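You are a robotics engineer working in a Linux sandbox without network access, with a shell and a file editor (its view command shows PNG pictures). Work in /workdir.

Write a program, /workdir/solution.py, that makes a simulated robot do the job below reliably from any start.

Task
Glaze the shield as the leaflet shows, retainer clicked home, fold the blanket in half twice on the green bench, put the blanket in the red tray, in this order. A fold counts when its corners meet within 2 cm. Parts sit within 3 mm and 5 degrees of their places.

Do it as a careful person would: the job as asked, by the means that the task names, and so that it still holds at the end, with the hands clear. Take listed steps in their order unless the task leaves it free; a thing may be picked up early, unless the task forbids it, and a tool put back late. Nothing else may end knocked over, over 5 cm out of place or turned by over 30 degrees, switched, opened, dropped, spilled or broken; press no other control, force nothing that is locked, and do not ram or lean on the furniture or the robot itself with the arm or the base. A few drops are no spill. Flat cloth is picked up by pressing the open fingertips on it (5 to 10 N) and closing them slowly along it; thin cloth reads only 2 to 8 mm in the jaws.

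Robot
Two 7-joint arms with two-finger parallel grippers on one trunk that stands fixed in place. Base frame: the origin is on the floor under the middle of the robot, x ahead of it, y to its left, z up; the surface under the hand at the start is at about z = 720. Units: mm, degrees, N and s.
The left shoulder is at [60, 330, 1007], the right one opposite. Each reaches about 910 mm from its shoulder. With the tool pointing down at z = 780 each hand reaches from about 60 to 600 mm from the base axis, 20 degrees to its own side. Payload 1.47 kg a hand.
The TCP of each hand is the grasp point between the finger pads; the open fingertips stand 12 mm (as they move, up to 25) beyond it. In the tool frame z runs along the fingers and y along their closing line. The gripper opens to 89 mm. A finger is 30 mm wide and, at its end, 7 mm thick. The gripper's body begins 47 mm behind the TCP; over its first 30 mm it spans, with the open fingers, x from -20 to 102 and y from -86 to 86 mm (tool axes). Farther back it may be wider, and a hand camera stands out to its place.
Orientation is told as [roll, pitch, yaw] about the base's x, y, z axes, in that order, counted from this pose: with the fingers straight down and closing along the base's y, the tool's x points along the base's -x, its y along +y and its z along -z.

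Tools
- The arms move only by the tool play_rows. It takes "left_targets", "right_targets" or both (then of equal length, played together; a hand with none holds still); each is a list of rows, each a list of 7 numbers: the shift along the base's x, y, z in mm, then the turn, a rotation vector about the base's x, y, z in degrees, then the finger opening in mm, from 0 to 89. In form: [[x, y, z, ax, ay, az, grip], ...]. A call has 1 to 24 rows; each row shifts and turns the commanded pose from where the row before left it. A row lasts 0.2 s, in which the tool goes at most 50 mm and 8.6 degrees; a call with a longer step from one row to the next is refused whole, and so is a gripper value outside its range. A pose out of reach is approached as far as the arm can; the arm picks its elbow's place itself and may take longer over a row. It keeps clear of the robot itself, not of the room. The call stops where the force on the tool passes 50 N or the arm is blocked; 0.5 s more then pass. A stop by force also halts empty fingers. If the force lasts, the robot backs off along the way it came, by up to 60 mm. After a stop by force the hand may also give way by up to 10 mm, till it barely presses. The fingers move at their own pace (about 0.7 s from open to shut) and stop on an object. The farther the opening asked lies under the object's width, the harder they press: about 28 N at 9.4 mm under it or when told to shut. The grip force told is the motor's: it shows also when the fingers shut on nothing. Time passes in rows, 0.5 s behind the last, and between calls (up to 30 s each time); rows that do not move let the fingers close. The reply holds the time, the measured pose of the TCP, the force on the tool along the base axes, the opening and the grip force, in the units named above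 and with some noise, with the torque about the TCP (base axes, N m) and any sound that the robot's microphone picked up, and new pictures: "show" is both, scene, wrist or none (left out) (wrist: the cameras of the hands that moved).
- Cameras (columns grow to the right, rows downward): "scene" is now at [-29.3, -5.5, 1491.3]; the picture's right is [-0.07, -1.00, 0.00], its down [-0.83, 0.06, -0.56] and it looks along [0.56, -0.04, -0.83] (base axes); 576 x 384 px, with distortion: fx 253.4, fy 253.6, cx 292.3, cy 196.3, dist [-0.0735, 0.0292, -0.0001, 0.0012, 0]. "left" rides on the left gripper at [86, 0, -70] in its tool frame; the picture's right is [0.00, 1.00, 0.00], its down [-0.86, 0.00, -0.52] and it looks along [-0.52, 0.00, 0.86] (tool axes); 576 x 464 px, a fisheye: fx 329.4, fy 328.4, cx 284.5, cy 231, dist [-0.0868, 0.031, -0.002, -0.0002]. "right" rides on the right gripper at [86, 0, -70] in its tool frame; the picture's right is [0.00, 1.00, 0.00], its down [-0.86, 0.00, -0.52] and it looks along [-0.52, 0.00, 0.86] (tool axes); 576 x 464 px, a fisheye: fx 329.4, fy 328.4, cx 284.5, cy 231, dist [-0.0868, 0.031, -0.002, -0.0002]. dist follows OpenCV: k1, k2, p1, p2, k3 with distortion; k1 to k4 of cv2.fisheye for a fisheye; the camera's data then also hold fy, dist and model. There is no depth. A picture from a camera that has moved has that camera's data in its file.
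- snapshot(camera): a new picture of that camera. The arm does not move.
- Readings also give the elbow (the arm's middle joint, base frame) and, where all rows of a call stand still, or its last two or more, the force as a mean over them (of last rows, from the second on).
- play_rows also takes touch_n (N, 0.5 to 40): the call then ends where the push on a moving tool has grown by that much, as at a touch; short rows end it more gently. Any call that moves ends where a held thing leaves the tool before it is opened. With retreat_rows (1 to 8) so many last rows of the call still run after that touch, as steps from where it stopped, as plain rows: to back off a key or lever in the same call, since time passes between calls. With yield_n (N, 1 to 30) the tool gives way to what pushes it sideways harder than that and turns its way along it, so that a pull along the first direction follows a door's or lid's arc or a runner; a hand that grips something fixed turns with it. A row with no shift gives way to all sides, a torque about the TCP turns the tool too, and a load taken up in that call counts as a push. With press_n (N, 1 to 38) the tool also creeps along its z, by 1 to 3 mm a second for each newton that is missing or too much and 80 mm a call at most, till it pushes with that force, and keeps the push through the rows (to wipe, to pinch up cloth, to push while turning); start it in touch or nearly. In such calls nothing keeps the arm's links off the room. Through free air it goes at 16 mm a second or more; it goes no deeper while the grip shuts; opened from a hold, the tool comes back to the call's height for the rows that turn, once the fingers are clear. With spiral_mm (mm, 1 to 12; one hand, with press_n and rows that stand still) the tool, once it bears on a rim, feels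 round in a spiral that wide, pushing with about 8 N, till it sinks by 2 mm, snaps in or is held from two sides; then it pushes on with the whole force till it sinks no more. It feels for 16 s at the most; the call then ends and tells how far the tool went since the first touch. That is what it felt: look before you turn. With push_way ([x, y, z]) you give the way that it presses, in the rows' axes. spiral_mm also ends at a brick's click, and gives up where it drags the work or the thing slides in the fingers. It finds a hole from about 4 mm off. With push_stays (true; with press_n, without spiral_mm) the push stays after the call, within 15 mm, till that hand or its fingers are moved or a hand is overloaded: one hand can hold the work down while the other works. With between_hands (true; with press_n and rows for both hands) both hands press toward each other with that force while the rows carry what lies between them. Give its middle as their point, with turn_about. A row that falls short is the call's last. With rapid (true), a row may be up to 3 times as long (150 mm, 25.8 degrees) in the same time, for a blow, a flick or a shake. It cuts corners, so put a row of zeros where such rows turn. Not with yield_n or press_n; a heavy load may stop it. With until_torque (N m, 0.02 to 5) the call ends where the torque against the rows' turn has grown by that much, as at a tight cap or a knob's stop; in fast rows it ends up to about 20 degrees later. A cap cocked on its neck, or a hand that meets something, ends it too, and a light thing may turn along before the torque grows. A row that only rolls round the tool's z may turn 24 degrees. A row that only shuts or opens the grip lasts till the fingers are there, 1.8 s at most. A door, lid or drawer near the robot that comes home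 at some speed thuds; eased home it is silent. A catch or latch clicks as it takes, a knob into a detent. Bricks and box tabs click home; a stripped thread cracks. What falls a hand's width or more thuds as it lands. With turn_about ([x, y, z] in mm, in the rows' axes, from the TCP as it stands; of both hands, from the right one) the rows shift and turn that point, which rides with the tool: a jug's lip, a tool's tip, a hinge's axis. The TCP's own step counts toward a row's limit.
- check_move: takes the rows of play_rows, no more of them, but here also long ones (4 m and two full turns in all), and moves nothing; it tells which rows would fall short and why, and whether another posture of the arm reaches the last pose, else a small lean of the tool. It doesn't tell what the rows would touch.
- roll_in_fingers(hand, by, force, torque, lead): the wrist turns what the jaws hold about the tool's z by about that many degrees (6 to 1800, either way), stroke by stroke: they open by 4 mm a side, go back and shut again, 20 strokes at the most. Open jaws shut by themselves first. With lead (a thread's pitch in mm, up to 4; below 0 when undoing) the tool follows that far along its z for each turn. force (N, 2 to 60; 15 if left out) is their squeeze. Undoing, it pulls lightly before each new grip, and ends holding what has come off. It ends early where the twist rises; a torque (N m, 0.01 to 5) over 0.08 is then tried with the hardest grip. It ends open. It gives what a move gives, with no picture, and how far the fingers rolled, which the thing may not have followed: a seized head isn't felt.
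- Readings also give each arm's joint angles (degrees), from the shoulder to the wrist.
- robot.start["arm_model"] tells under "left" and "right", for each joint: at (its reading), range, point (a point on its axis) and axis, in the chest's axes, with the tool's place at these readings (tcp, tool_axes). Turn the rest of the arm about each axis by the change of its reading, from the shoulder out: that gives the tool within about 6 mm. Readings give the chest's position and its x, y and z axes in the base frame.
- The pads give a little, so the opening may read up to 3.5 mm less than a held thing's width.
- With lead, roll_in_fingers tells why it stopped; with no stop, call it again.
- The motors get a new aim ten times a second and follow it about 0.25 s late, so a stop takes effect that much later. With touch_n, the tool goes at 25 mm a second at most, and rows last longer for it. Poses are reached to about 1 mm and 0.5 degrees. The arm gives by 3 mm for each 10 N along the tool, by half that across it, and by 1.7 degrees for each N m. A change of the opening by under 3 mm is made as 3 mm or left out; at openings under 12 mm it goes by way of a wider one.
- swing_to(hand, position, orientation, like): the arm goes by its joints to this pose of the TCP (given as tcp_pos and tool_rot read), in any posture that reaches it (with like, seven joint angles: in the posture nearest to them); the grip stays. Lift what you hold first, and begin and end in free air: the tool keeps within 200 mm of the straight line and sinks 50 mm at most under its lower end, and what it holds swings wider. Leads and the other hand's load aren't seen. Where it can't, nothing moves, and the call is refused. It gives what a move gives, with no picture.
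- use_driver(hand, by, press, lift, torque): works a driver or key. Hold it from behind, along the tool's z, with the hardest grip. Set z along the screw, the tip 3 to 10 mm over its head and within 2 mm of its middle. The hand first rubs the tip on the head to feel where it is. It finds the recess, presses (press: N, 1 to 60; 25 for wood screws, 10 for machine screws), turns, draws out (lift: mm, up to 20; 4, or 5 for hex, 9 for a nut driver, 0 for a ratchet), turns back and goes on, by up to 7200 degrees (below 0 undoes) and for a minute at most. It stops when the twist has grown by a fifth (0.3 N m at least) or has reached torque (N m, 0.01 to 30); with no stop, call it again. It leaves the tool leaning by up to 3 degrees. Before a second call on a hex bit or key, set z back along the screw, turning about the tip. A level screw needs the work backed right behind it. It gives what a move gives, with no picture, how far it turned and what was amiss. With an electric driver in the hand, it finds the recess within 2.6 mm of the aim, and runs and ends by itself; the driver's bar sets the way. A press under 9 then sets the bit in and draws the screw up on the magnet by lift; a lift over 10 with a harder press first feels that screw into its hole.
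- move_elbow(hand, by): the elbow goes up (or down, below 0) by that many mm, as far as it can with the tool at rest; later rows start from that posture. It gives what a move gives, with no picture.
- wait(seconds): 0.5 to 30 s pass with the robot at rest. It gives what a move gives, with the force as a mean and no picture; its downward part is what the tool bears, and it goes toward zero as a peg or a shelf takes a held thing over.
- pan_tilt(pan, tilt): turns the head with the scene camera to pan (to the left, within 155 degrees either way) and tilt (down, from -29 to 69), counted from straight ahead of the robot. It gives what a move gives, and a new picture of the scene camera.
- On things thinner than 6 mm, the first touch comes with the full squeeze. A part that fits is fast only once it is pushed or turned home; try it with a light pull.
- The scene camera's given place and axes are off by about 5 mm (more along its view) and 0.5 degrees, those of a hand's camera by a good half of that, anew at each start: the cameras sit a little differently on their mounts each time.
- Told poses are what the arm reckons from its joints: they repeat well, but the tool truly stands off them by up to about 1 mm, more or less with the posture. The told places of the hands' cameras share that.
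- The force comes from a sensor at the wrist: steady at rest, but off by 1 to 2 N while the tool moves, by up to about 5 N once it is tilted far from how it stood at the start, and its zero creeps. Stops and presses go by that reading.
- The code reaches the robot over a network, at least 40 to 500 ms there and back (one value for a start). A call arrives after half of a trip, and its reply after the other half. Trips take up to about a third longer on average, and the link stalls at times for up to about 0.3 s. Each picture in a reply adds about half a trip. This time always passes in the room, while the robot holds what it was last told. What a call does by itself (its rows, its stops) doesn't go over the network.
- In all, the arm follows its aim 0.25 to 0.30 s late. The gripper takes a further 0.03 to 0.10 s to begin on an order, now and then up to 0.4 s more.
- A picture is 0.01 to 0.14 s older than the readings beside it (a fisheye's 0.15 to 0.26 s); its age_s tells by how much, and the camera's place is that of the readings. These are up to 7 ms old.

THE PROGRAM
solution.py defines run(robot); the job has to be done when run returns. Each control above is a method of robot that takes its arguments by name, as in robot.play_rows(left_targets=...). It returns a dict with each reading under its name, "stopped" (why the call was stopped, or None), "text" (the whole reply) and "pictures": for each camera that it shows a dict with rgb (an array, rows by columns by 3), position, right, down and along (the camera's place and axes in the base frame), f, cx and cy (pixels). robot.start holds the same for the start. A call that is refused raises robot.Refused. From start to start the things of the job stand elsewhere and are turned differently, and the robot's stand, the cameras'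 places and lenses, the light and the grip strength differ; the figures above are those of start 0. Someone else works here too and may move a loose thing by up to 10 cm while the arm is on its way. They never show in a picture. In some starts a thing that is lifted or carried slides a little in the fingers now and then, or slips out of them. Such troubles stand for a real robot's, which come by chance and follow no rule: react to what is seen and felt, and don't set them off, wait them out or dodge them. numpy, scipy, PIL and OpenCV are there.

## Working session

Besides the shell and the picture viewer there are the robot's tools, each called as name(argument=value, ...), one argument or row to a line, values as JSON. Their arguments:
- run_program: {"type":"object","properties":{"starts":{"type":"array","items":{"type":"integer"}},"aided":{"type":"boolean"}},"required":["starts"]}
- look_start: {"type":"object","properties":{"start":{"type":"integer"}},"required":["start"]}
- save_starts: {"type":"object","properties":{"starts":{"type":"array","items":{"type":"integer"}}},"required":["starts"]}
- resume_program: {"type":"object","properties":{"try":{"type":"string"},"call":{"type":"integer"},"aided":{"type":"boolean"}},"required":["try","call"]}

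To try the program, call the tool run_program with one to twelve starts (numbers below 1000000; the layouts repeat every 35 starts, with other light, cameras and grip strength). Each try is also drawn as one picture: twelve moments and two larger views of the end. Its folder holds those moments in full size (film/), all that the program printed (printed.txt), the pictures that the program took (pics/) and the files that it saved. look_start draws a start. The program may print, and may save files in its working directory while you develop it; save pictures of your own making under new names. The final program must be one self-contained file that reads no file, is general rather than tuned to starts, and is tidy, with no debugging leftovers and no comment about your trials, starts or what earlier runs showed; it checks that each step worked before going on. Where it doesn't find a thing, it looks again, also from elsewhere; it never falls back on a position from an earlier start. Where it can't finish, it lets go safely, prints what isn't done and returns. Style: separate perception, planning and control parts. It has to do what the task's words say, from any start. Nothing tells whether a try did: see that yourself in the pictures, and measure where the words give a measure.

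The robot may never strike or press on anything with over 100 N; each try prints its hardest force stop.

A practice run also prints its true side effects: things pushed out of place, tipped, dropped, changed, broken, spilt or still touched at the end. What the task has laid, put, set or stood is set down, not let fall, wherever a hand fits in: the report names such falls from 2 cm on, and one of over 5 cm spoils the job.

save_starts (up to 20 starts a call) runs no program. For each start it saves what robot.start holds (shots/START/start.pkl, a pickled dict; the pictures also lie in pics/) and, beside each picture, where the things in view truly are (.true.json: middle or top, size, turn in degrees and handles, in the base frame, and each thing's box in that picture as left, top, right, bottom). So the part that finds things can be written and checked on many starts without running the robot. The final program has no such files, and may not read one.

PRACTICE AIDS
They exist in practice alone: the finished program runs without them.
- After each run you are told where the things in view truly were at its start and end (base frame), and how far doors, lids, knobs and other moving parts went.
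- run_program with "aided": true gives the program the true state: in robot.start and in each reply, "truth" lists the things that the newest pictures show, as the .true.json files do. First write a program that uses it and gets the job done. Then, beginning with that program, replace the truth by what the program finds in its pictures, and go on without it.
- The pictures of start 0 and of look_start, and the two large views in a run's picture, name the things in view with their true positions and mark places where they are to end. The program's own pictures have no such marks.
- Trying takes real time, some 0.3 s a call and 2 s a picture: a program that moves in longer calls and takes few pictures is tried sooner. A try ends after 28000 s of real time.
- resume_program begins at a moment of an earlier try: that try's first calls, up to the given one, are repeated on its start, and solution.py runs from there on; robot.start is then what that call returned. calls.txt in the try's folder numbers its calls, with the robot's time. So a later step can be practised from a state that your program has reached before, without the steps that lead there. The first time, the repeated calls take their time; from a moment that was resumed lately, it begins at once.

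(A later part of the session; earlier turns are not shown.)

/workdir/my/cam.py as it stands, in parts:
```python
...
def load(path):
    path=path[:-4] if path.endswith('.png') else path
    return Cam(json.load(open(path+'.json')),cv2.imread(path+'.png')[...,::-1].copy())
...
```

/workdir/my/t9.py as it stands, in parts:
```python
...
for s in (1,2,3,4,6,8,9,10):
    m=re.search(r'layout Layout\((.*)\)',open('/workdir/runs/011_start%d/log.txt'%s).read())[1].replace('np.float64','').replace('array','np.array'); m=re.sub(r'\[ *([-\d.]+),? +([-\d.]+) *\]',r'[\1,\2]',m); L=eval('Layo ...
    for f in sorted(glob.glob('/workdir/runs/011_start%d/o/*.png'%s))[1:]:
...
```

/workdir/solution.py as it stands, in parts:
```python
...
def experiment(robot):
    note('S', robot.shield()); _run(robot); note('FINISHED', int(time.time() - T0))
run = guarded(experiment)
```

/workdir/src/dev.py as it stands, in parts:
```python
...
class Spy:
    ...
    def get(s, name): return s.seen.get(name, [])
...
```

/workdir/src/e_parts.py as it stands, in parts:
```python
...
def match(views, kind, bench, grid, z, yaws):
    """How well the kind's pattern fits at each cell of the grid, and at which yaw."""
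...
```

```bash
cd /workdir; cat > my/cs.py <<'EOF'
"""compact cloth story: cs.py batch [starts]"""
import sys,glob,re,ast,numpy as np
b=sys.argv[1]
for d in sorted(glob.glob('/workdir/runs/%s_start*'%b),key=lambda d:int(d.split('start')[-1])):
    k=d.split('start')[-1]
    if sys.argv[2:] and k not in sys.argv[2:]: continue
    out=[]; L=open(d+'/log.txt').read().split('\n'); last=None; ends=0; w=0
    for l in L:
        m=re.match(r'## (\w+) call (\d+) t (\S+) w (\d+) (\[\[.*?\]\]) (\[.*?\])',l)
        if m: last=np.array(ast.literal_eval(m.group(5))); call=m.group(2); w=m.group(4); g=ast.literal_eval(m.group(6))
        if l.startswith('GLAZED'): out.append('glazed '+l[-16:])
        elif l.startswith('end '): out.append('e%.0f'%float(l.split()[1]))
        elif l.startswith('square'): out.append('\n   #%s w%s sq %s z%s d%d'%(call,w,re.sub(r'\s+',' ',l[7:]),(last[:,2]-720).tolist(),g[4]-g[5]))
        elif l.startswith('patch'): out.append('\n      #%s w%s %s gaps %s z%s'%(call,w,l,g,(last[:,2]-720).tolist()))
        elif l.startswith(('ROUND','clear','no room','ledge','FINISHED','CRASH')): out.append(' '.join(l.split()[:4 if l[0]=='R' else 2]))
        elif l.startswith('## smoothed'): out.append('SMOOTH')
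    print(k,' '.join(out))
EOF
python3 my/cs.py 026
```

```text
35 glazed 0)] 250.90 w 413 e0 e391 
   #172 w1037 sq [389.6 395.9 395.3 396.9] [ 3.3 1.6 31.3 7.1] z[4, 1, 6, 1] d52 
   #185 w1173 sq [397.3 397.8 331.6 329.3] [15.6 7.5 1. 2.9] z[4, 3, 1, 3] d27 
   #219 w1437 sq [399.2 394.2 401. 395.2] [10.4 8.5 4.3 5. ] z[1, 1, -8, -1] d4 
      #233 w1569 patch [405.2 206.5] 0.965 gaps [398, 3, 386, 10, 396, 388] z[2, 1, 2, 3] 
      #251 w1893 patch [208.5 205.5] 0.962 gaps [9, 13, 10, 8, 17, 5] z[6, 1, 1, 7] ROUND 0 True True ledge 8.10 
      #274 w2132 patch [211.5 203.1] 0.941 gaps [5, 12, 11, 13, 17, 8] z[9, 5, 5, 9] FINISHED 2134
36 glazed 0)] 191.10 w 336 e0 e397 
   #160 w971 sq [392.1 397.4 398.8 398.6] [ 4.2 3.6 36.5 6.4] z[2, -1, 1, 1] d51 
   #173 w1069 sq [397.9 396.1 348.9 347.6] [37.7 5.5 1.1 0.5] z[3, 3, 3, 23] d44 
   #207 w1292 sq [399.2 398. 398.9 400. ] [4.1 4.6 3.6 6.2] z[3, 1, 1, 13] d4 
      #221 w1420 patch [407.4 206. ] 0.965 gaps [5, 392, 8, 383, 391, 384] z[4, 2, 1, 14] 
      #241 w1699 patch [209.1 208.4] 0.951 gaps [13, 10, 11, 12, 21, 1] z[1, 1, 2, 23] ROUND 0 True True ledge 7.20 
      #264 w1966 patch [206.7 206.4] 0.964 gaps [8, 7, 14, 3, 15, 7] z[5, 6, 7, 25] FINISHED 1969
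37 glazed 0)] 205.30 w 355 e0 e398 
   #175 w957 sq [393.5 400.7 397.2 398.3] [3.3 4.6 4.7 4.6] z[1, 1, 6, 19] d8 
      #189 w1066 patch [405.  205.1] 0.968 gaps [395, 3, 393, 5, 397, 391] z[4, 2, 1, 2] SMOOTH SMOOTH SMOOTH ROUND 0 True False e0 e0 e0 e0 e315 FINISHED 3157
38 glazed 0)] 168.80 w 282 e0 e393 
   #153 w766 sq [389.9 398.1 396.8 398.9] [ 1.5 5.1 35.3 3.2] z[6, 2, 1, 1] d70 
   #166 w857 sq [396.3 397.3 337. 349.1] [36.2 4.5 4.5 11.5] z[1, 4, 3, 24] d58 
   #200 w1047 sq [398.6 394.4 398.2 396.1] [5.1 5.7 3. 5.5] z[1, 1, 1, 20] d5 
      #214 w1163 patch [403.5 205.5] 0.969 gaps [7, 396, 6, 388, 394, 390] z[1, 1, 1, 22] SMOOTH 
      #246 w1685 patch [212.8 165.9] 0.938 gaps [17, 15, 4, 19, 21, 10] z[1, 3, 3, 24] ROUND 0 True False e0 e395 
   #321 w2187 sq [386.2 400.2 397.8 392.7] [ 2.5 2.4 18.9 8.7] z[1, 1, 3, 1] d24 
   #334 w2289 sq [397.5 396.3 344.6 337.7] [16.6 8.3 0.7 2.1] z[5, 3, 1, 13] d28 
   #368 w2553 sq [394.4 398.1 396.3 395.7] [11.6 6.6 4.6 5.1] z[2, 1, 1, 20] d14 
   #381 w2680 sq [396.4 393.7 346.1 342.8] [2.3 4.7 2.4 0.9] z[3, 2, 3, 20] d2 
   #415 w2883 sq [389.1 399.5 398. 395.5] [ 1.9 3.3 17.8 6.9] z[2, 3, 2, 1] d23 
   #428 w3018 sq [399. 397.9 346.7 338. ] [15.2 5.2 2.9 2.7] z[5, 4, 1, 14] d34 FINISHED 3021
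39 glazed 0)] 188.90 w 280 e0 e394 
   #150 w874 sq [388.9 396.5 398.1 394.5] [ 3.2 3.1 35.9 4.2] z[3, 1, 1, 1] d70 
   #163 w973 sq [398. 392.6 346.1 344. ] [37.3 5.5 1.9 1.1] z[1, 6, 3, 31] d51 
   #197 w1193 sq [399.3 394.2 399.3 397.4] [4.8 5.9 2.4 2.6] z[1, 1, 2, 19] d5 
      #211 w1340 patch [403.5 205.5] 0.964 gaps [1, 398, 8, 390, 398, 390] z[3, 1, 1, 21] 
      #229 w1627 patch [217.6 216.8] 0.921 gaps [47, 24, 19, 20, 39, 33] z[1, 1, 1, 19] ROUND 0 True False e336 e0 e392 
   #324 w2436 sq [388.1 397.1 398.2 396.3] [ 4.9 7.9 29.7 7.9] z[-7, 1, 1, 7] d44 
   #337 w2651 sq [396.6 395.3 343.7 337.5] [24.9 7.4 1.1 3.7] z[2, 23, 1, 5] d44 
   #371 w2906 sq [389.9 400. 395.2 395.3] [ 7.5 6.3 3.1 10.8] z[3, 16, 1, 1] d18 
      #385 w3055 patch [403.2 204.9] 0.965 gaps [11, 383, 2, 393, 394, 382] z[1, 19, 10, 7] 
      #403 w3256 patch [217.5 213. ] 0.926 gaps [22, 21, 9, 33, 42, 12] z[1, 24, 1, 1] ROUND 1 True False FINISHED 3285
40 glazed 0)] 162.80 w 262 e0 e393 
   #148 w785 sq [391.3 399.9 399. 398.6] [ 3.3 4.7 43.5 9. ] z[1, 7, 1, 1] d78 
   #161 w880 sq [398.7 398.8 346.4 346.1] [16.8 6.4 0.8 0.4] z[3, 9, 5, 28] d26 
   #195 w1045 sq [395. 398.6 396.9 401.7] [9.8 5.1 5.2 7.1] z[2, 1, 1, 2] d5 
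      #209 w1144 patch [405.1 205.3] 0.971 gaps [2, 397, 12, 387, 399, 385] z[5, 3, 4, 4] 
      #227 w1379 patch [208.5 208.5] 0.956 gaps [9, 7, 7, 9, 16, 3] z[1, 1, 6, 8] ROUND 0 True True ledge 7.20 
      #250 w1631 patch [208.5 205.6] 0.955 gaps [8, 6, 8, 11, 15, 5] z[5, 5, 9, 11] FINISHED 1633
41 glazed )] 650.40 w 1101 FINISHED 1105
42 glazed 0)] 193.20 w 303 e0 e0 e396 clear ['right'] 
   #183 w1431 sq [386.7 391.9 398.9 391.7] [ 1. 4. 18.3 4.5] z[2, 1, 1, 1] d10 
   #196 w1575 sq [398.1 390. 340.2 344.6] [11.9 4.9 11. 3.7] z[8, 2, 1, 11] d0 
   #232 w1801 sq [393.6 391.7 369.7 381. ] [6.6 6.3 0.9 2.6] z[4, -30, -24, 4] d8 
   #245 w1899 sq [393. 395.6 309.8 321.8] [3.5 2.7 2.3 1.1] z[1, 6, 4, 4] d26 
   #279 w2081 sq [388.8 399. 392.4 400.2] [2.7 0.8 9.3 8.7] z[2, 1, 1, 6] d9 
      #293 w2186 patch [403.9 203.8] 0.969 gaps [5, 392, 6, 391, 396, 387] z[3, 1, 1, 7] SMOOTH SMOOTH 
      #331 w2786 patch [206.9 204.3] 0.966 gaps [4, 4, 7, 14, 7, 11] z[4, 3, 1, 1] ROUND 0 True True ledge 5.60 
      #354 w3054 patch [205.2 203.8] 0.956 gaps [3, 1, 14, 13, 2, 15] z[10, 8, 5, 5] FINISHED 3056
43 glazed 0)] 231.30 w 370 e0 e0 e392 
   #208 w1570 sq [385.7 401. 396.6 395.6] [ 2.9 1.9 37. 8. ] z[1, 3, 1, 1] d71 
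   #221 w1709 sq [399. 394.3 345.5 341.3] [36.1 5.2 0.6 13.1] z[5, 6, 3, 29] d86 
   #255 w1958 sq [398.6 389.1 400.8 396.1] [2.9 6.2 3.4 6.6] z[4, 1, 1, 13] d7 
      #269 w2074 patch [403.6 205.1] 0.969 gaps [4, 392, 6, 388, 394, 386] z[4, 2, 1, 13] 
      #286 w2329 patch [208.5 207. ] 0.958 gaps [8, 10, 2, 14, 15, 8] z[1, 1, 2, 17] ROUND 0 True True ledge 8.60 
      #310 w2729 patch [206.2 205. ] 0.967 gaps [8, 9, 5, 12, 16, 4] z[5, 5, 7, 20] FINISHED 2733
44 glazed 0)] 414.20 w 641 e0 e393 
   #239 w1320 sq [365.9 404. 397.3 402. ] [0.8 2.6 8.3 8. ] z[7, 2, 1, 5] d9 e0 e327 e0 e395 
   #358 w2557 sq [389.5 394.6 393.8 395.2] [5.1 3.3 3.5 2.6] z[5, 1, 5, 13] d3 
      #372 w2771 patch [406.7 206.1] 0.962 gaps [386, 9, 395, 5, 392, 389] z[10, 1, 1, 1] SMOOTH 
      #416 w3488 patch [209.6 170.4] 0.832 gaps [32, 17, 10, 44, 50, 12] z[1, 4, 2, 4] ROUND 0 True False FINISHED 3519
45 glazed 0)] 166.90 w 262 e0 e296 e395 
   #160 w998 sq [392.2 396.5 365.7 360.4] [2.2 7.2 6.5 3.5] z[4, 1, 1, 1] d6 
   #173 w1097 sq [398.1 396.2 344.9 344.7] [9.5 8.9 1.3 1.1] z[6, 1, 1, 6] d1 
   #208 w1314 sq [394.4 400.8 396.7 397.2] [6.3 5.5 4.6 4. ] z[1, 1, 1, 10] d8 
      #222 w1427 patch [403.7 205.3] 0.964 gaps [7, 391, 2, 396, 398, 389] z[1, 3, 4, 3] 
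      #239 w1675 patch [208.3 207.7] 0.956 gaps [2, 14, 9, 8, 16, 5] z[4, 6, 1, 1] ROUND 0 True True ledge 5.10 
      #264 w1878 patch [205.  201.2] 0.971 gaps [6, 5, 11, 8, 11, 5] z[10, 11, 5, 5] FINISHED 1880
46 glazed 0)] 269.70 w 442 e0 e0 e390 e0 e390 
   #298 w2006 sq [396.2 394. 371.5 384.1] [ 3. 17.3 8.7 6.5] z[-25, 1, 1, 0] d9 
   #311 w2109 sq [398.4 395.2 311.6 313.9] [7.8 6.6 2.3 1.1] z[4, 7, 1, 12] d0 
   #345 w2290 sq [387.1 397.7 391.8 397.8] [ 5.8 2.4 5.8 27.6] z[1, 12, 1, 1] d30 
   #358 w2400 sq [394.5 392.8 330.3 338.7] [ 5.3 21.8 1. 1.4] z[1, 13, 3, 4] d45 
   #393 w2719 sq [398. 394.6 368.9 381.6] [ 4.2 18.5 7.2 1.9] z[-26, 1, 3, -8] d15 
   #406 w2847 sq [395.2 394. 310.8 317.8] [4.3 3. 2.1 0.9] z[3, 11, 1, 2] d15 
   #440 w3082 sq [389.9 399. 391.4 399. ] [ 5.5 3.1 5.3 27.6] z[1, 11, 1, 1] d28 FINISHED 3087
```

```bash
cd /workdir; head -c 9000 runs/026_start41/log.txt | cut -c1-230
```

```text
S [656. 365.]
pocket [559.6 365.3 745.7] 89.92 1.00
calibrated [557.8 365.8 744. ] 90.09 [ 2.4 -1.   1.5  0.2  0.2  0.3] 1.00
felt [ 0.5  0.4 -9.4] 40.30 [-0.7  0.3  1. ]
fingers 1.58
candidates cover [(0.77, [384.0, 440.0, 746.0]), (0.65, [394.0, 268.0, 746.0]), (0.54, [142.0, -36.0, 746.0]), (0.49, [260.0, 212.0, 746.0])]
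measured cover (array([377. , 446.1, 733.8]), 8.8, 0.5) 0.97
grip 0 3 [ 0.2 -0.  19.6] [0. 0.] False 0.12 50.00 [0.1 0.  0.2]
ATTEMPT cover 0 True False [558.7 402.1 772.1]
pocket [557.9 365.6 745.6] 90.15 0.78
felt [0.2 0.3 1.9] 40.30 [0.5 0.2 0.9]
RISE cover 12.90
candidates cover [(0.66, [563.0, 390.0, 746.0]), (0.42, [543.0, 354.0, 746.0]), (0.38, [625.0, 352.0, 746.0])]
measured cover (array([562.5, 390.1, 745.7]), 106.5, 0.1) 0.91
grip 0 3 [-6.   0.  18.8] [-4.3 14.4] False 0.79 50.00 [0.1 0.7 2.9]
ATTEMPT cover 0 True False [376.2 445.9 777.5]
candidates cover [(0.86, [382.0, 446.0, 746.0]), (0.86, [390.0, 278.0, 746.0]), (0.43, [282.0, 422.0, 746.0]), (0.36, [272.0, 482.0, 734.0])]
measured cover (array([376.9, 446.2, 733.9]), 8.2, 0.6) 0.97
grip 0 3 [ 0.2 -0.1 19.5] [0. 0.] False -0.48 50.00 [ 0.3 -0.1  0.5]
carry [-0.6 -0.2 19.3] [0.2 0.3 0.1] 0.89 over 2.42 pocket [-0.3  0.5  0. ] 90.08 1.00
inserted stopped in row 24 (left hand): the force on the tool changed gap 2.17 [-0.8  1.3 -8.8] [0.1 0.2 0.6]
ATTEMPT cover 0 True True [555.7 364.9 751.8]
felt [-0.4 -0.2 -9.2] 40.30 [-0.4 -0.5  0.5]
RISE cover 1.80
candidates filter [(0.96, [384.0, 353.0, 724.0])]
measured filter (array([390.5, 351.3, 734.3]), 7.1, 0.3) 0.88
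grip 0 3 [-0.1 -0.  19. ] [-0. -0.] False -0.12 50.00 [ 0.  -0.4  0.1]
ATTEMPT filter 0 True False [556.7 401.8 772. ]
pocket [556.8 365.3 745.6] 90.33 0.68
felt [ 0.4 -0.7  2.5] 40.30 [-0.1 -0.1  0.9]
RISE filter 11.70
candidates filter [(0.4, [563.0, 386.0, 746.0]), (0.25, [593.0, 366.0, 746.0])]
measured filter (array([563.1, 386.1, 747.8]), 146.4, 0.8) 0.89
grip 0 3 [-9.7  0.2 18. ] [-12.5   8.3] False 0.68 50.00 [1.6 1.1 4.3]
ATTEMPT filter 0 True False [395.1 351.3 777.8]
candidates filter [(0.81, [389.0, 351.0, 734.0])]
measured filter (array([388.9, 350.2, 733.8]), 7.1, 0.7) 0.92
grip 0 3 [ 0.2  0.1 18.9] [0. 0.] False -0.28 50.00 [-0.2  0.   0. ]
carry [-0.1 -0.2 19.5] [-0.4 -0.3  0.1] 0.98 over 1.82 pocket [ 0.1 -0.2  0. ] 90.20 1.00
inserted stopped in row 20 (left hand): the force on the tool changed gap 7.16 [-1.2  1.9 -2. ] [ 0.1 -0.4  0.4]
carry [-0.1 -0.1 19.5] [-0.2 -0.3  0.4] 0.98 over 1.70 pocket [-0.4 -0.7  0. ] 90.46 1.00
inserted stopped in row 14 (left hand): the force on the tool changed gap 9.19 [-1.4  1.9 -0. ] [-0.3 -0.2  0.9]
carry [-0.1 -0.1 19.5] [-0.2 -0.3  0.3] 0.98 over 1.63 pocket [-0.1 -0.5  0. ] 90.82 1.00
inserted stopped in row 21 (left hand): the force on the tool changed gap 6.37 [-1.9  0.8 -2.8] [ 0.8 -1.   0.7]
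ATTEMPT filter 0 True False [390.3 351.7 776.5]
candidates filter [(0.42, [390.0, 352.0, 724.0])]
measured filter (array([390.4, 350.9, 731.6]), 6.8, 1.3) 0.79
grip 0 3 [-0.  -0.4 18.5] [-0. -0.] False -0.48 50.00 [-0.2 -0.2  0. ]
carry [ 0.2 -0.2 17.1] [-0.1 -0.3  0.1] 0.98 over 4.07 pocket [-0.9 -1.4  0. ] 90.79 1.00
inserted stopped in row 21 (left hand): the force on the tool changed gap 5.73 [-0.9  0.7 -3.5] [-0.1 -0.3 -0.7]
ATTEMPT filter 0 True True [553.6 361.6 752.4]
felt [ 0.8 -0.1 -7.8] 40.30 [-0.4 -0.7  0.8]
RISE filter 1.40
candidates filter [(0.94, [552.0, 362.0, 734.0])]
measured filter (array([555.3, 361.2, 739. ]), 91.3, 3.9) 0.91
grip 0 1 [ 1.7 -0.1 18.4] [  0.2 -11.1] False 0.12 50.00 [-1.2 -0.7  2.4]
ATTEMPT filter 0 True False [387.2 350.9 777.9]
candidates filter [(0.9, [387.0, 351.0, 724.0])]
measured filter (array([390.3, 351.2, 735.3]), 7.0, 0.5) 0.87
grip 0 3 [-0.   0.2 18.9] [-0. -0.] False -0.46 50.00 [ 0.1 -0.2  0.5]
ATTEMPT filter 0 True False [554.7 398.3 772. ]
pocket [554.4 360.2 745.6] 91.46 0.62
felt [ 1.5 -0.8  2.1] 39.70 [ 0.  -0.7  0.7]
RISE filter 11.24
candidates filter [(0.94, [547.0, 386.0, 746.0])]
measured filter (array([548.5, 386.1, 747.5]), 115.0, 1.6) 0.89
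grip 0 3 [-17.4  -0.2  17.9] [-6.3 13.6] True 3.63 38.40 [ 2.8 -0.3  8.4]
ATTEMPT filter 1 False False [553.3 375.3 777.2]
pocket [554.7 360.3 745.6] 91.49 0.63
felt [0.5 0.2 2.7] 39.90 [ 0.1 -0.5  0.8]
RISE filter 11.86
candidates filter [(0.92, [543.0, 387.0, 746.0])]
measured filter (array([546.2, 383.3, 747.7]), 116.9, 19.5) 0.92
dragged [  9.  -23.3] [-1.5  1.8  4.1]
ATTEMPT filter 2 False False [555.2 359.4 772. ]
pocket [554.9 360.6 745.6] 91.33 0.57
felt [-0.2  0.1  3.3] 39.90 [-0.1  0.   0.8]
RISE filter 12.46
candidates filter [(0.98, [553.0, 365.0, 746.0])]
measured filter (array([554.2, 365.8, 747.6]), 115.9, 3.9) 0.91
grip 2 3 [-33.9  -0.7  17.3] [-7.9 16.3] False 0.12 50.40 [0.5 0.3 0.4]
ATTEMPT filter 0 True False [419.2 354.7 777.9]
candidates filter [(0.88, [391.0, 351.0, 734.0])]
measured filter (array([390.6, 351. , 733.9]), 7.2, 0.6) 0.90
grip 0 3 [ 0.2  0.  19.1] [0. 0.] False 0.26 50.00 [-0.1 -0.1  0.1]
carry [-1.  -0.2 20.4] [-0.1 -0.3  0.1] 1.00 over 0.77 pocket [ 0.  -1.1  0. ] 91.49 1.00
inserted stopped in row 12 (left hand): the force on the tool changed gap 11.86 [-2.   0.7  2.7] [-0.3 -0.2  0.7]
carry [-1.  -0.2 20.4] [-0.1 -0.4  0.1] 1.00 over 0.72 pocket [0.3 0.1 0. ] 91.46 1.00
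inserted stopped in row 13 (left hand): the force on the tool changed gap 11.38 [-1.6  0.7  2.2] [ 0.3 -1.   1.9]
carry [-1.1 -0.2 20.5] [-0.1 -0.3  0.1] 1.00 over 0.67 pocket [-0.  0.  0.] 91.57 1.00
inserted stopped in row 14 (left hand): the force on the tool changed gap 11.53 [-0.1  2.   2.3] [-0.4  0.9  3.4]
ATTEMPT filter 0 True False [392.1 351.2 777.3]
candidates filter [(0.4, [390.0, 353.0, 724.0])]
measured filter (array([390.5, 350.3, 733.1]), 7.1, 0.4) 0.90
grip 0 3 [ 0.1  0.  19.1] [0. 0.] False 1.16 50.00 [0. 0. 1.]
ATTEMPT filter 0 True False [553.1 397.7 772.9]
pocket [554.6 360.7 745.6] 91.54 0.73
felt [-0.7 -0.1  3.5] 39.70 [ 0.1 -0.2  0.3]
RISE filter 12.64
candidates filter [(0.9, [549.0, 386.0, 746.0])]
measured filter (array([549.5, 386.1, 747.4]), 157.3, 0.3) 0.89
grip 0 3 [-25.8  -0.   18.3] [-13.8   5.8] False -0.10 38.00 [1.3 0.7 1. ]
ATTEMPT filter 1 False False [570.2 378.4 777.8]
pocket [554.8 360.2 745.6] 91.51 0.85
felt [0.2 0.4 2.4] 39.90 [-0.1 -0.9  0.4]
RISE filter 11.56
candidates filter [(0.91, [548.0, 372.0, 746.0])]
measured filter (array([550.3, 372.4, 746.5]), 170.8, 17.3) 0.94
dragged [  8.7 -23.4] [-0.4 -0.1  0.4]
ATTEMPT filter 2 False False [558.5 349.  773.4]
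pocket [554.6 360.3 745.6] 91.60 0.88
felt [0.3 0.6 2.3] 39.90 [ 0.1 -0.5  0.8]
RISE filter 11.46
candidates filter [(0.95, [549.0, 369.0, 734.0])]
measured filter (array([553.1, 367.7, 745. ]), -3.7, 18.4) 0.93
dragged [  4.9 -24.5] [-0.5 -0.2  0.2]
ATTEMPT filter 3 False False [558.1 343.7 773.3]
pocket [554.7 360.1 745.6] 91.56 0.92
felt [-0.3  0.   2.3] 39.90 [-0.1 -0.2  0.2]
RISE filter 11.46
candidates filter [(0.95, [550.0, 366.0, 734.0])]
measured filter (array([554. , 364.5, 744.6]), 1.6, 18.4) 0.86
grip 0 2 [-0.1  2.3  6.9] [-0. -0.] False -0.05 48.30 [-0.6  2.   0.5]
ATTEMPT filter 0 True False [554.3 364.3 779.2]
pocket [554.7 355.6 745.6] 93.00 0.92
felt [ 0.4 -0.2  2.4] 39.90 [-0.4 -0.4  0.5]
RISE filter 11.56
candidates filter [(0.96, [550.0, 360.0, 734.0])]
measured filter (array([554.5, 360.1, 743.9]), 3.2, 17.7) 0.85
grip 0 2 [-0.1  2.3  7.2] [-0. -0.] False 0.17 48.30 [0.  0.  0.1]
ATTEMPT filter 0 True False [418.6 351.1 793.2]
candidates filter [(0.39, [415.0, 353.0, 724.0]), (0.39, [429.0, 315.0, 724.0])]
measured filter None 0.00
measured filter None 0.00
candidates filter [(0.4, [419.0, 351.0, 734.0]), (0.44, [427.0, 315.0, 724.0])]
measured filter None 0.00
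measured filter None 0.00
candidates filter [(0.55, [441.0, 350.0, 724.0])]
measured filter (array([422.8, 321. , 728.5]), 54.2, 29.6) 0.28
candidates filter [(0.55, [449.0, 338.0, 734.0])]
measured filter (array([437. , 327.8, 740.6]), 36.9, 26.7) 0.47
candidates filter [(0.54, [469.0, 368.0, 724.0])]
measured filter (array([431.9, 325.6, 733.5]), 31.0, 20.5) 0.49
candidates filter []
candidates filter [(0.48, [423.0, 358.0, 724.0]), (0.48, [423.0, 320.0, 724.0])]
measured filter None 0.00
measured filter None 0.00
GLAZED [('cover ', [385.0, 270.0, 733.0], 0.0, 0), ('cover ', [459.0, 347.0, 750.0], -163.0, 21), ('filter', [468.0, 346.0, 750.0], -160.0, 21), ('lens r', [341.0, -7.0, 726.0], 102.0, 0), ('hand s', [588.0, 397.0, 744.0], -70.0, 
FINISHED 1105
```

View /workdir/runs/026_start41/film.png

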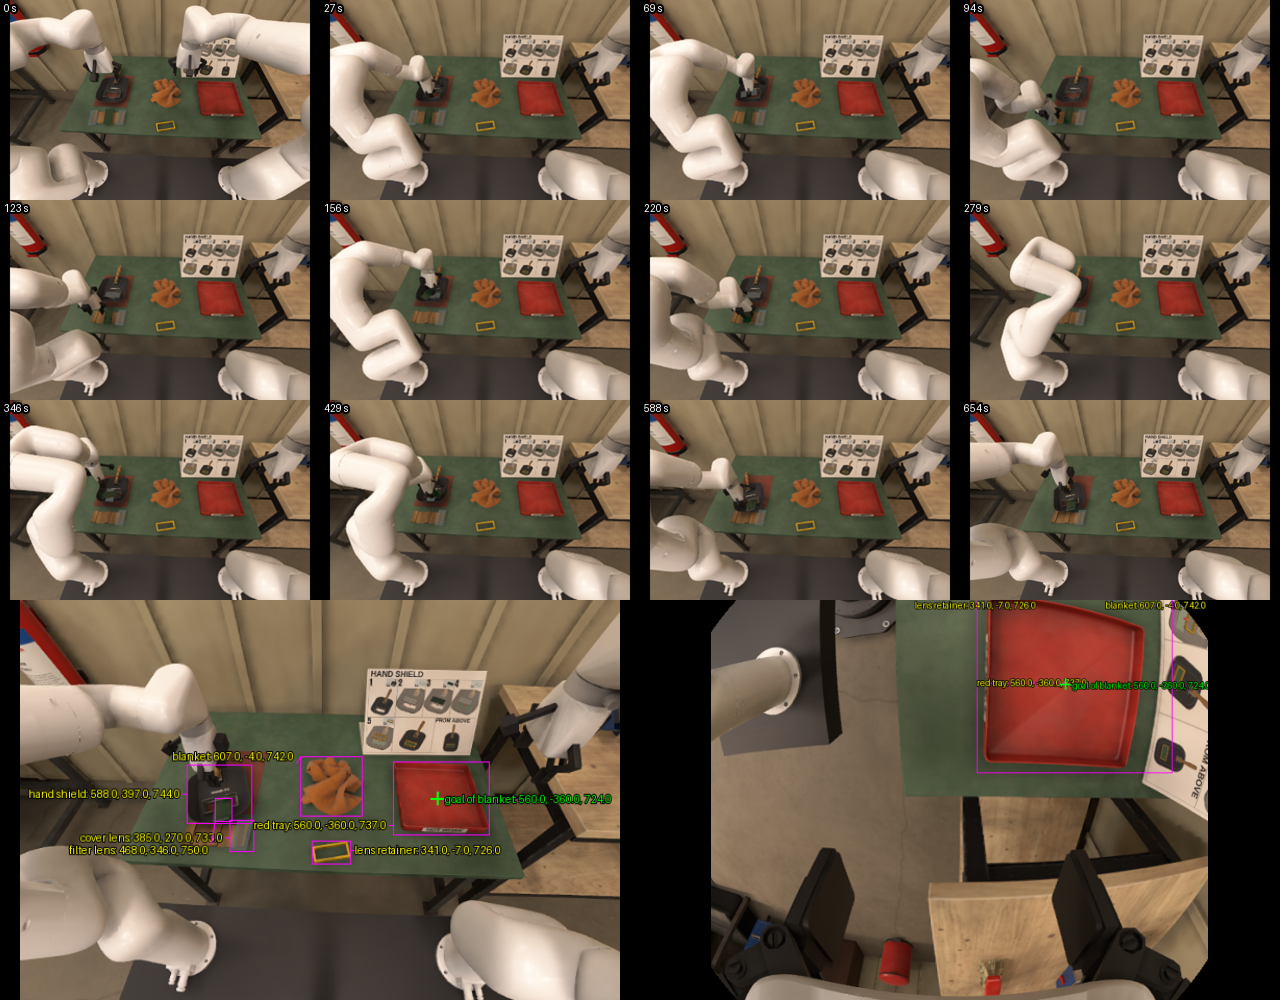

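```bash
cd /workdir; python3 - <<'EOF'
import json,glob,re,numpy as np
R='runs/026_start41'
for f in sorted(glob.glob(R+'/v/*.json')):
    d=json.load(open(f)); n=int(f.split('/')[-1][:3])
    if n>150: break
    t=d['truth'] or []
    s=' | '.join('%s %s y%s t%s'%(u['name'][:3],[int(v) if v==int(v) else v for v in u['centre']],u['yaw'],u['tilt']) for u in t if u['name'] in('cover lens','filter lens','hand shield') and u['centre'][0]>480)
    if s!=globals().get('last'): print(n,s)
    last=s
EOF
grep -B2 -A1 STOP runs/026_start41/calls.log | grep -v TEXT | cut -c1-190 | grep -v "^--" | head -60
```

```text
3 han [656, 365, 744] y-90.0 t0
20 cov [562, 389, 745] y-74.0 t0 | han [656, 365, 744] y-90.0 t0
38 han [656, 365, 744] y-90.0 t0
45 cov [557, 401, 776] y-90.0 t0 | han [656, 365, 744] y-90.0 t0
54 cov [556, 364, 734] y-90.0 t0 | han [655, 365, 744] y-90.0 t0
61 cov [556, 364, 734] y-90.0 t0 | fil [561, 385, 745] y-33.0 t0 | han [655, 365, 744] y-90.0 t0
67 cov [556, 364, 734] y-90.0 t0 | fil [562, 385, 745] y-33.0 t0 | han [655, 365, 744] y-90.0 t0
79 cov [556, 364, 734] y-90.0 t0 | han [655, 365, 744] y-90.0 t0
86 cov [556, 364, 734] y-90.0 t0 | fil [556, 401, 776] y-89.0 t0 | han [655, 365, 744] y-90.0 t0
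90 cov [556, 363, 734] y-90.0 t0 | fil [556, 400, 777] y-90.0 t1 | han [655, 365, 744] y-90.0 t0
94 cov [556, 363, 734] y-89.0 t0 | fil [555, 399, 778] y-90.0 t1 | han [654, 364, 744] y-89.0 t0
103 cov [555, 362, 734] y-89.0 t0 | han [654, 364, 744] y-89.0 t0
110 cov [555, 362, 734] y-89.0 t0 | fil [556, 399, 779] y-89.0 t2 | han [654, 364, 744] y-89.0 t0
119 cov [554, 360, 734] y-89.0 t0 | fil [555, 361, 736] y-89.0 t0 | han [653, 363, 744] y-89.0 t0
132 han [653, 363, 744] y-89.0 t0
139 cov [551, 380, 745] y-173.0 t0 | fil [548, 385, 747] y115.0 t0 | han [653, 363, 744] y-89.0 t0
145 cov [551, 380, 745] y-172.0 t0 | fil [548, 386, 747] y115.0 t0 | han [653, 363, 744] y-89.0 t0
#11 play_rows {'touch_n': 3} t=27.4 w=55(+5)
    l n=16 p[558.3, 366.2, 758.2] r[0.1, 0.0, 90.2] F[-0.7, 0.3, 1.0] w40.3/0.0 q[-23  27  19 121 -15  34 -83]
    STOP stopped in row 14 (left hand): the force on the tool changed by as much as was asked; the commanded pose now lies on the row's line, as far along as the tool got
#12 play_rows {} t=28.5 w=58(+2)
#20 play_rows {'show': 'wrist'} t=49.7 w=92(+8)
    l n=23 p[558.6, 401.9, 795.8] r[-0.3, -0.4, 104.7] F[-0.1, 0.2, 0.1] w39.3/0.1 q[-32  23  24 120 -15  39 -73]
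    STOP stopped in row 19 (left hand): the held thing left the tool; the commanded pose is now the measured one
#21 play_rows {'rapid': True, 'show': 'wrist'} t=51.4 w=96(+4)
#24 play_rows {'touch_n': 3} t=56.4 w=104(+4)
    l n=15 p[558.1, 365.9, 771.1] r[0.1, 0.0, 90.1] F[0.5, 0.2, 0.9] w40.3/0.3 q[-30  26  26 121 -19  37 -81]
    STOP stopped in row 9 (left hand): the force on the tool changed by as much as was asked; the commanded pose now lies on the row's line, as far along as the tool got
#25 play_rows {} t=57.5 w=106(+2)
#35 play_rows {'touch_n': 3} t=80.5 w=139(+2)
    l n=10 p[382.4, 447.2, 756.4] r[0.3, -15.2, -171.5] F[-0.2, 0.2, 0.4] w50.0/27.5 q[-35  12  16 142  -8  42  -4]
    STOP stopped in row 6 (left hand): the force on the tool changed by as much as was asked; the commanded pose now lies on the row's line, as far along as the tool got
#36 play_rows {} t=82.1 w=141(+2)
#47 play_rows {'touch_n': 6} t=109.5 w=195(+13)
    l n=24 p[556.1, 364.7, 757.0] r[-0.1, 0.0, 90.1] F[0.1, 0.2, 0.6] w50.0/26.7 q[-38  30  34 121 -28  36 -74]
    STOP stopped in row 24 (left hand): the force on the tool changed by as much as was asked; the commanded pose now lies on the row's line, as far along as the tool got
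#48 play_rows {} t=111.0 w=199(+4)
#52 play_rows {'touch_n': 3} t=116.0 w=206(+3)
    l n=9 p[556.0, 365.3, 760.0] r[-0.1, 0.0, 90.1] F[-0.4, -0.5, 0.5] w40.3/0.1 q[-38  30  34 121 -28  37 -75]
    STOP stopped in row 6 (left hand): the force on the tool changed by as much as was asked; the commanded pose now lies on the row's line, as far along as the tool got
#53 play_rows {} t=117.1 w=209(+3)
#61 play_rows {'show': 'wrist'} t=137.2 w=242(+6)
    l n=22 p[556.6, 401.8, 795.7] r[-0.1, 0.1, 128.6] F[0.0, 0.3, 0.1] w39.3/0.1 q[-49  28  43 120 -28  42 -40]
    STOP stopped in row 15 (left hand): the held thing left the tool; the commanded pose is now the measured one
#62 play_rows {'rapid': True, 'show': 'wrist'} t=139.1 w=245(+3)
#65 play_rows {'touch_n': 3} t=143.8 w=249(+2)
    l n=15 p[556.8, 364.8, 771.7] r[0.3, -0.1, 90.0] F[-0.1, -0.1, 0.9] w40.3/0.0 q[-49  34  47 120 -37  42 -68]
    STOP stopped in row 9 (left hand): the force on the tool changed by as much as was asked; the commanded pose now lies on the row's line, as far along as the tool got
#66 play_rows {} t=145.1 w=250(+1)
#76 play_rows {'touch_n': 3} t=166.0 w=282(+2)
    l n=11 p[400.4, 351.8, 758.1] r[-0.9, -14.4, -173.0] F[0.3, -0.3, -0.5] w50.0/27.1 q[-45  14  40 142 -14  42  14]
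    STOP stopped in row 5 (left hand): the force on the tool changed by as much as was asked; the commanded pose now lies on the row's line, as far along as the tool got
#77 play_rows {} t=167.5 w=284(+2)
#88 play_rows {'touch_n': 6} t=194.2 w=322(+7)
    l n=24 p[554.6, 363.9, 764.5] r[0.4, -0.1, 90.1] F[0.1, -0.4, 0.4] w50.0/27.4 q[-54  38  52 120 -44  45 -64]
    STOP stopped in row 20 (left hand): the force on the tool changed by as much as was asked; the commanded pose now lies on the row's line, as far along as the tool got
#89 play_rows {} t=195.3 w=325(+3)
#92 play_rows {'touch_n': 6} t=202.9 w=338(+5)
    l n=24 p[552.6, 363.0, 766.5] r[-4.3, 0.0, 90.3] F[-0.3, -0.2, 0.9] w50.0/27.4 q[-56  36  53 124 -47  38 -61]
    STOP stopped in row 14 (left hand): the force on the tool changed by as much as was asked; the commanded pose now lies on the row's line, as far along as the tool got
#93 play_rows {} t=204.0 w=340(+2)
#96 play_rows {'touch_n': 6} t=213.1 w=354(+8)
    l n=24 p[555.3, 362.2, 763.8] r[0.4, 0.6, 90.5] F[0.8, -1.0, 0.7] w50.0/27.2 q[-54  38  53 119 -44  45 -64]
    STOP stopped in row 21 (left hand): the force on the tool changed by as much as was asked; the commanded pose now lies on the row's line, as far along as the tool got
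#97 play_rows {} t=214.2 w=356(+2)
#100 play_rows {'touch_n': 3} t=222.0 w=367(+3)
    l n=11 p[390.5, 351.4, 751.9] r[0.3, 0.1, -173.2] F[-0.1, -0.4, 0.3] w50.0/27.4 q[-121   -7  121  157   18   20  -10]
    STOP stopped in row 7 (left hand): the force on the tool changed by as much as was asked; the commanded pose now lies on the row's line, as far along as the tool got
#101 play_rows {} t=223.8 w=369(+2)
#112 play_rows {'touch_n': 6} t=251.2 w=413(+9)
    l n=24 p[554.3, 361.9, 760.7] r[0.1, 0.1, 90.8] F[-0.1, -0.3, -0.7] w50.0/27.4 q[-147  -30  143  121   30   38 -114]
    STOP stopped in row 21 (left hand): the force on the tool changed by as much as was asked; the commanded pose now lies on the row's line, as far along as the tool got
#113 play_rows {} t=252.8 w=416(+3)
#117 play_rows {'touch_n': 3} t=258.2 w=423(+3)
    l n=10 p[555.3, 361.6, 761.4] r[0.0, 0.1, 90.8] F[-0.4, -0.7, 0.8] w40.3/0.1 q[-146  -31  142  121   31   38 -114]
    STOP stopped in row 7 (left hand): the force on the tool changed by as much as was asked; the commanded pose now lies on the row's line, as far along as the tool got
#118 play_rows {} t=259.3 w=425(+2)
```

```bash
cd /workdir; for s in 35 36 37 38 39 40 42 43 44 45 46; do echo "== $s"; sed '/GLAZED/q' runs/026_start$s/log.txt | grep -E "^(fingers|inserted|ATTEMPT|RISE|dragged)" | sed 's/stopped in row/r/; s/(left hand): the force on the tool changed//; s/ATTEMPT/A/; s/inserted/ins/' | cut -c1-60 | tr '\n' ';'; echo; done
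```

```text
== 35
fingers 0.78;ins r 24  gap 1.76 [-0.8  0.9 -9.2] [0.3 0.4 0.6];A cover 0 True True [555.7 313.4 751.4];RISE cover 2.17;ins None gap -0.54 [-0.5 -0.3 -9.4] [-0.4 -1.1  3.9];A filter 0 True True [555.3 312.2 748.2];RISE filter 2.73;ins r 22  gap 0.96 [-1.   1.1 -5.1] [0.  0.7 1.3];A cover 0 True True [554.4 312.8 751.2];RISE cover 1.87;A retainer 1 False False [421.5 120.4 777.1];A retainer 0 True False [402.6 104.2 776.6];ins r 21  gap 1.42 [-1.   0.6 -2.8] [0.3 0.  0.8];A retainer 0 True True [554.2 310.9 776.8];
== 36
fingers 0.25;ins r 2   gap 1.21 [-1.2  1.  -9.8] [-0.7  0.2  0.9];A cover 0 True True [605.5 313.5 750.1];RISE cover 2.24;ins None gap -0.71 [-1.5  0.9 -9.5] [-2.8 -0.7  4. ];A filter 0 True True [605.3 313.  748.5];RISE filter 2.96;ins r 15  gap 7.20 [-0.8  1.   1.4] [1.7 0.7 0.6];ins r 23  gap 1.10 [-1.2  1.  -4.7] [-0.8  0.4  1.1];A cover 0 True True [602.3 310.2 750.5];RISE cover 1.64;ins r 20  gap 1.38 [-1.1  0.8 -2.8] [-0.3  0.3  0.6];A retainer 0 True True [602.3 309.  776.9];
== 37
fingers 0.75;ins r 23  gap 2.27 [-0.5  1.1 -8.7] [0.  0.2 0.6];A cover 0 True True [606.3 413.1 752.3];RISE cover 1.90;ins r 24  gap 1.91 [-1.   1.1 -7.2] [-0.8  0.2  1.3];A filter 0 True True [605.8 412.2 750.5];RISE filter 2.80;ins r 14  gap 8.53 [-0.7  1.9  2.2] [1.6 0.6 1.3];ins r 22  gap 2.18 [-1.1  0.6 -4.1] [-0.9  0.   1.1];A cover 0 True True [604.8 409.8 750.9];RISE cover 2.10;A retainer 1 False False [491.2 211.6 777. ];A retainer 0 True False [467.4 209.8 777.5];ins r 20  gap 2.56 [-0.8  0.8 -1.6] [-0.1  2.4  1.3];A retainer 0 True True [603.6 409.  777.4];
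== 38
fingers -0.25;ins r 24  gap 1.59 [-1.   1.6 -9.4] [-0.6  0.2  0.7];A cover 0 True True [554.5 412.4 750. ];RISE cover 2.10;ins r 24  gap 0.19 [-0.7  0.  -8.7] [-0.1  0.4  0.3];A filter 0 True True [554.4 412.7 749.8];RISE filter 3.00;ins r 14  gap 7.69 [-0.2  1.1  1.8] [1.9 0.6 0.8];ins r 22  gap 1.37 [-0.5  1.2 -4.5] [-0.1  0.5  0.7];A cover 0 True True [552.6 411.4 749.9];RISE cover 1.90;ins r 20  gap 1.57 [-1.6  0.4 -2.4] [0.1 0.5 0.8];A retainer 0 True True [552.7 411.8 777.2];
== 39
fingers 0.41;ins r 24  gap 2.25 [-1.   1.5 -8.8] [ 0.  -0.1  0.5];A cover 0 True True [554.6 413.2 750.2];RISE cover 2.24;ins r 24  gap -0.47 [-0.3  0.  -9.2] [ 0.1 -0.2  0.4];A filter 0 True True [555.4 412.9 750.5];RISE filter 2.70;ins r 23  gap 1.31 [-0.9  1.7 -4.8] [-0.1  0.3  0.8];A cover 0 True True [553.5 410.4 750.8];RISE cover 1.80;ins r 21  gap 1.97 [-1.2 -0.1 -2.3] [-0.1 -0.2  0.8];A retainer 0 True True [553.1 411.4 776.8];
== 40
fingers 0.50;ins r 24  gap 2.02 [-0.4  1.5 -9. ] [-0.1  0.   0.8];A cover 0 True True [555.5 313.2 751.4];RISE cover 2.25;ins None gap -0.17 [-0.2  0.4 -8.9] [-1.4 -0.3  3.4];A filter 0 True True [554.6 313.9 748.6];RISE filter 2.50;ins r 22  gap 0.77 [-0.8  0.5 -5.5] [-0.4 -0.1  0.5];A cover 0 True True [553.2 312.3 751.1];RISE cover 2.00;ins r 21  gap 2.26 [-0.3  0.9 -2. ] [0.4 0.  0.7];A retainer 0 True True [552.4 313.4 777.4];
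== 42
fingers 0.59;ins r 14  gap 13.10 [-0.2  1.   2.1] [1.6 1.  2.9];ins r 24  gap 2.35 [-1.4  1.8 -8.6] [0.3 0.3 1.2];A cover 0 True True [602.3 312.  751.2];RISE cover 2.00;ins r 24  gap -0.34 [-0.2  0.3 -9.3] [ 0.3 -0.1  0.7];A filter 0 True True [601.9 310.9 750.4];RISE filter 2.60;ins r 22  gap 0.58 [-1.6  0.3 -5.8] [0.  0.3 0.7];A cover 0 True True [601.2 308.6 751.1];RISE cover 2.10;ins r 21  gap 1.59 [-1.4  0.6 -2.7] [0.7 0.9 0.9];A retainer 0 True True [600.9 307.9 777.2];
== 43
fingers 0.61;A cover 1 False False [489.  442.5 777.8];A cover 0 True False [465.4 442.3 776.9];ins r 24  gap 1.71 [-1.3  1.9 -9.3] [-0.4 -0.1  0.6];A cover 0 True True [654.8 362.6 750.4];RISE cover 1.76;ins r 24  gap -0.07 [-0.9  0.7 -9.3] [-0.5 -0.1  1. ];A filter 0 True True [654.9 361.9 751.1];RISE filter 3.20;ins r 23  gap 0.96 [-1.2  1.  -5.1] [-0.3  0.   1.5];A cover 0 True True [652.4 360.6 750.9];RISE cover 1.84;ins r 21  gap 1.84 [-1.6  0.6 -2.4] [0.1 0.5 1.4];A retainer 0 True True [652.9 359.4 776.3];
== 44
fingers 0.68;ins r 24  gap 3.18 [-1.1  0.5 -7.8] [0.3 0.2 1. ];A cover 0 True True [656.1 363.7 750.7];RISE cover 2.07;A filter 0 True False [616.5 388.4 773.1];RISE filter -0.15;A filter 0 True False [429.8 355.6 777. ];ins r 20  gap 7.84 [-1.7  0.8 -1.1] [-0.2  0.4  1.1];ins r 24  gap 0.11 [-0.8  1.5 -8.8] [-0.1  0.   0.4];A filter 0 True True [653.6 360.5 751. ];RISE filter 2.71;A cover 0 True False [653.2 396.5 772.3];RISE cover 7.35;A cover 0 True False [482.9 271.5 777.5];ins r 22  gap 2.34 [-0.3  0.8 -3.9] [0.1 0.5 1.3];A cover 0 True True [651.7 359.9 750.7];RISE cover 2.00;A retainer 0 True False [652.6 395.4 779.4];RISE retainer 13.52;A retainer 0 True False [494.3 159.2 776.6];A retainer 0 True False [495.7 160.4 753.9];ins r 21  gap 1.90 [-1.   0.8 -2.3] [0.7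 1.  1.8];A retainer 0 True True [651.7 358.  776.9];
== 45
fingers 0.08;ins r 24  gap 2.65 [-0.3  0.6 -8.4] [-0.1 -0.1  1. ];A cover 0 True True [554.8 413.4 750. ];RISE cover 1.87;ins r 24  gap 0.54 [-0.6  0.5 -8.6] [-0.5  0.   0.9];A filter 0 True True [555.2 411.7 750.4];RISE filter 2.90;ins r 22  gap 1.83 [-1.4  1.2 -4.4] [-0.8  0.1  1.5];A cover 0 True True [554.1 409.2 750.2];RISE cover 1.93;ins r 20  gap 1.98 [-0.6  0.9 -2.3] [0.1 0.5 1.3];A retainer 0 True True [554.1 410.2 777.6];
== 46
fingers 1.81;A cover 0 True False [466.1 385.1 777.5];A cover 1 False False [480.7 384.3 774.3];A cover 2 False False [504.9 377.4 777.1];A cover 3 False False [480.6 374.9 777.3];dragged [ 0.9 12.2] [ 0.2 -1.3  3.8];A cover 4 False False [481.  384.3 771.4];ins None gap 2.15 [-0.8  0.8 -8.9] [-4.6  1.3  8.3];A cover 0 True True [655.9 313.1 747.7];RISE cover 1.94;ins None gap 0.72 [-1.   0.  -8.3] [-2.5 -0.3  4.8];A filter 0 True True [657.2 313.5 748.9];RISE filter 2.70;ins r 22  gap 1.78 [-1.8  1.2 -4.6] [-0.1  1.   1. ];A cover 0 True True [655.6 310.4 751.8];RISE cover 2.00;A retainer 0 True False [583.  198.2 778.8];RISE retainer -0.07;ins r 20  gap 2.94 [-1.1  0.6 -1.4] [-0.1  1.2  1.5];A retainer 0 True True [654.7 310.1 777.3];
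```

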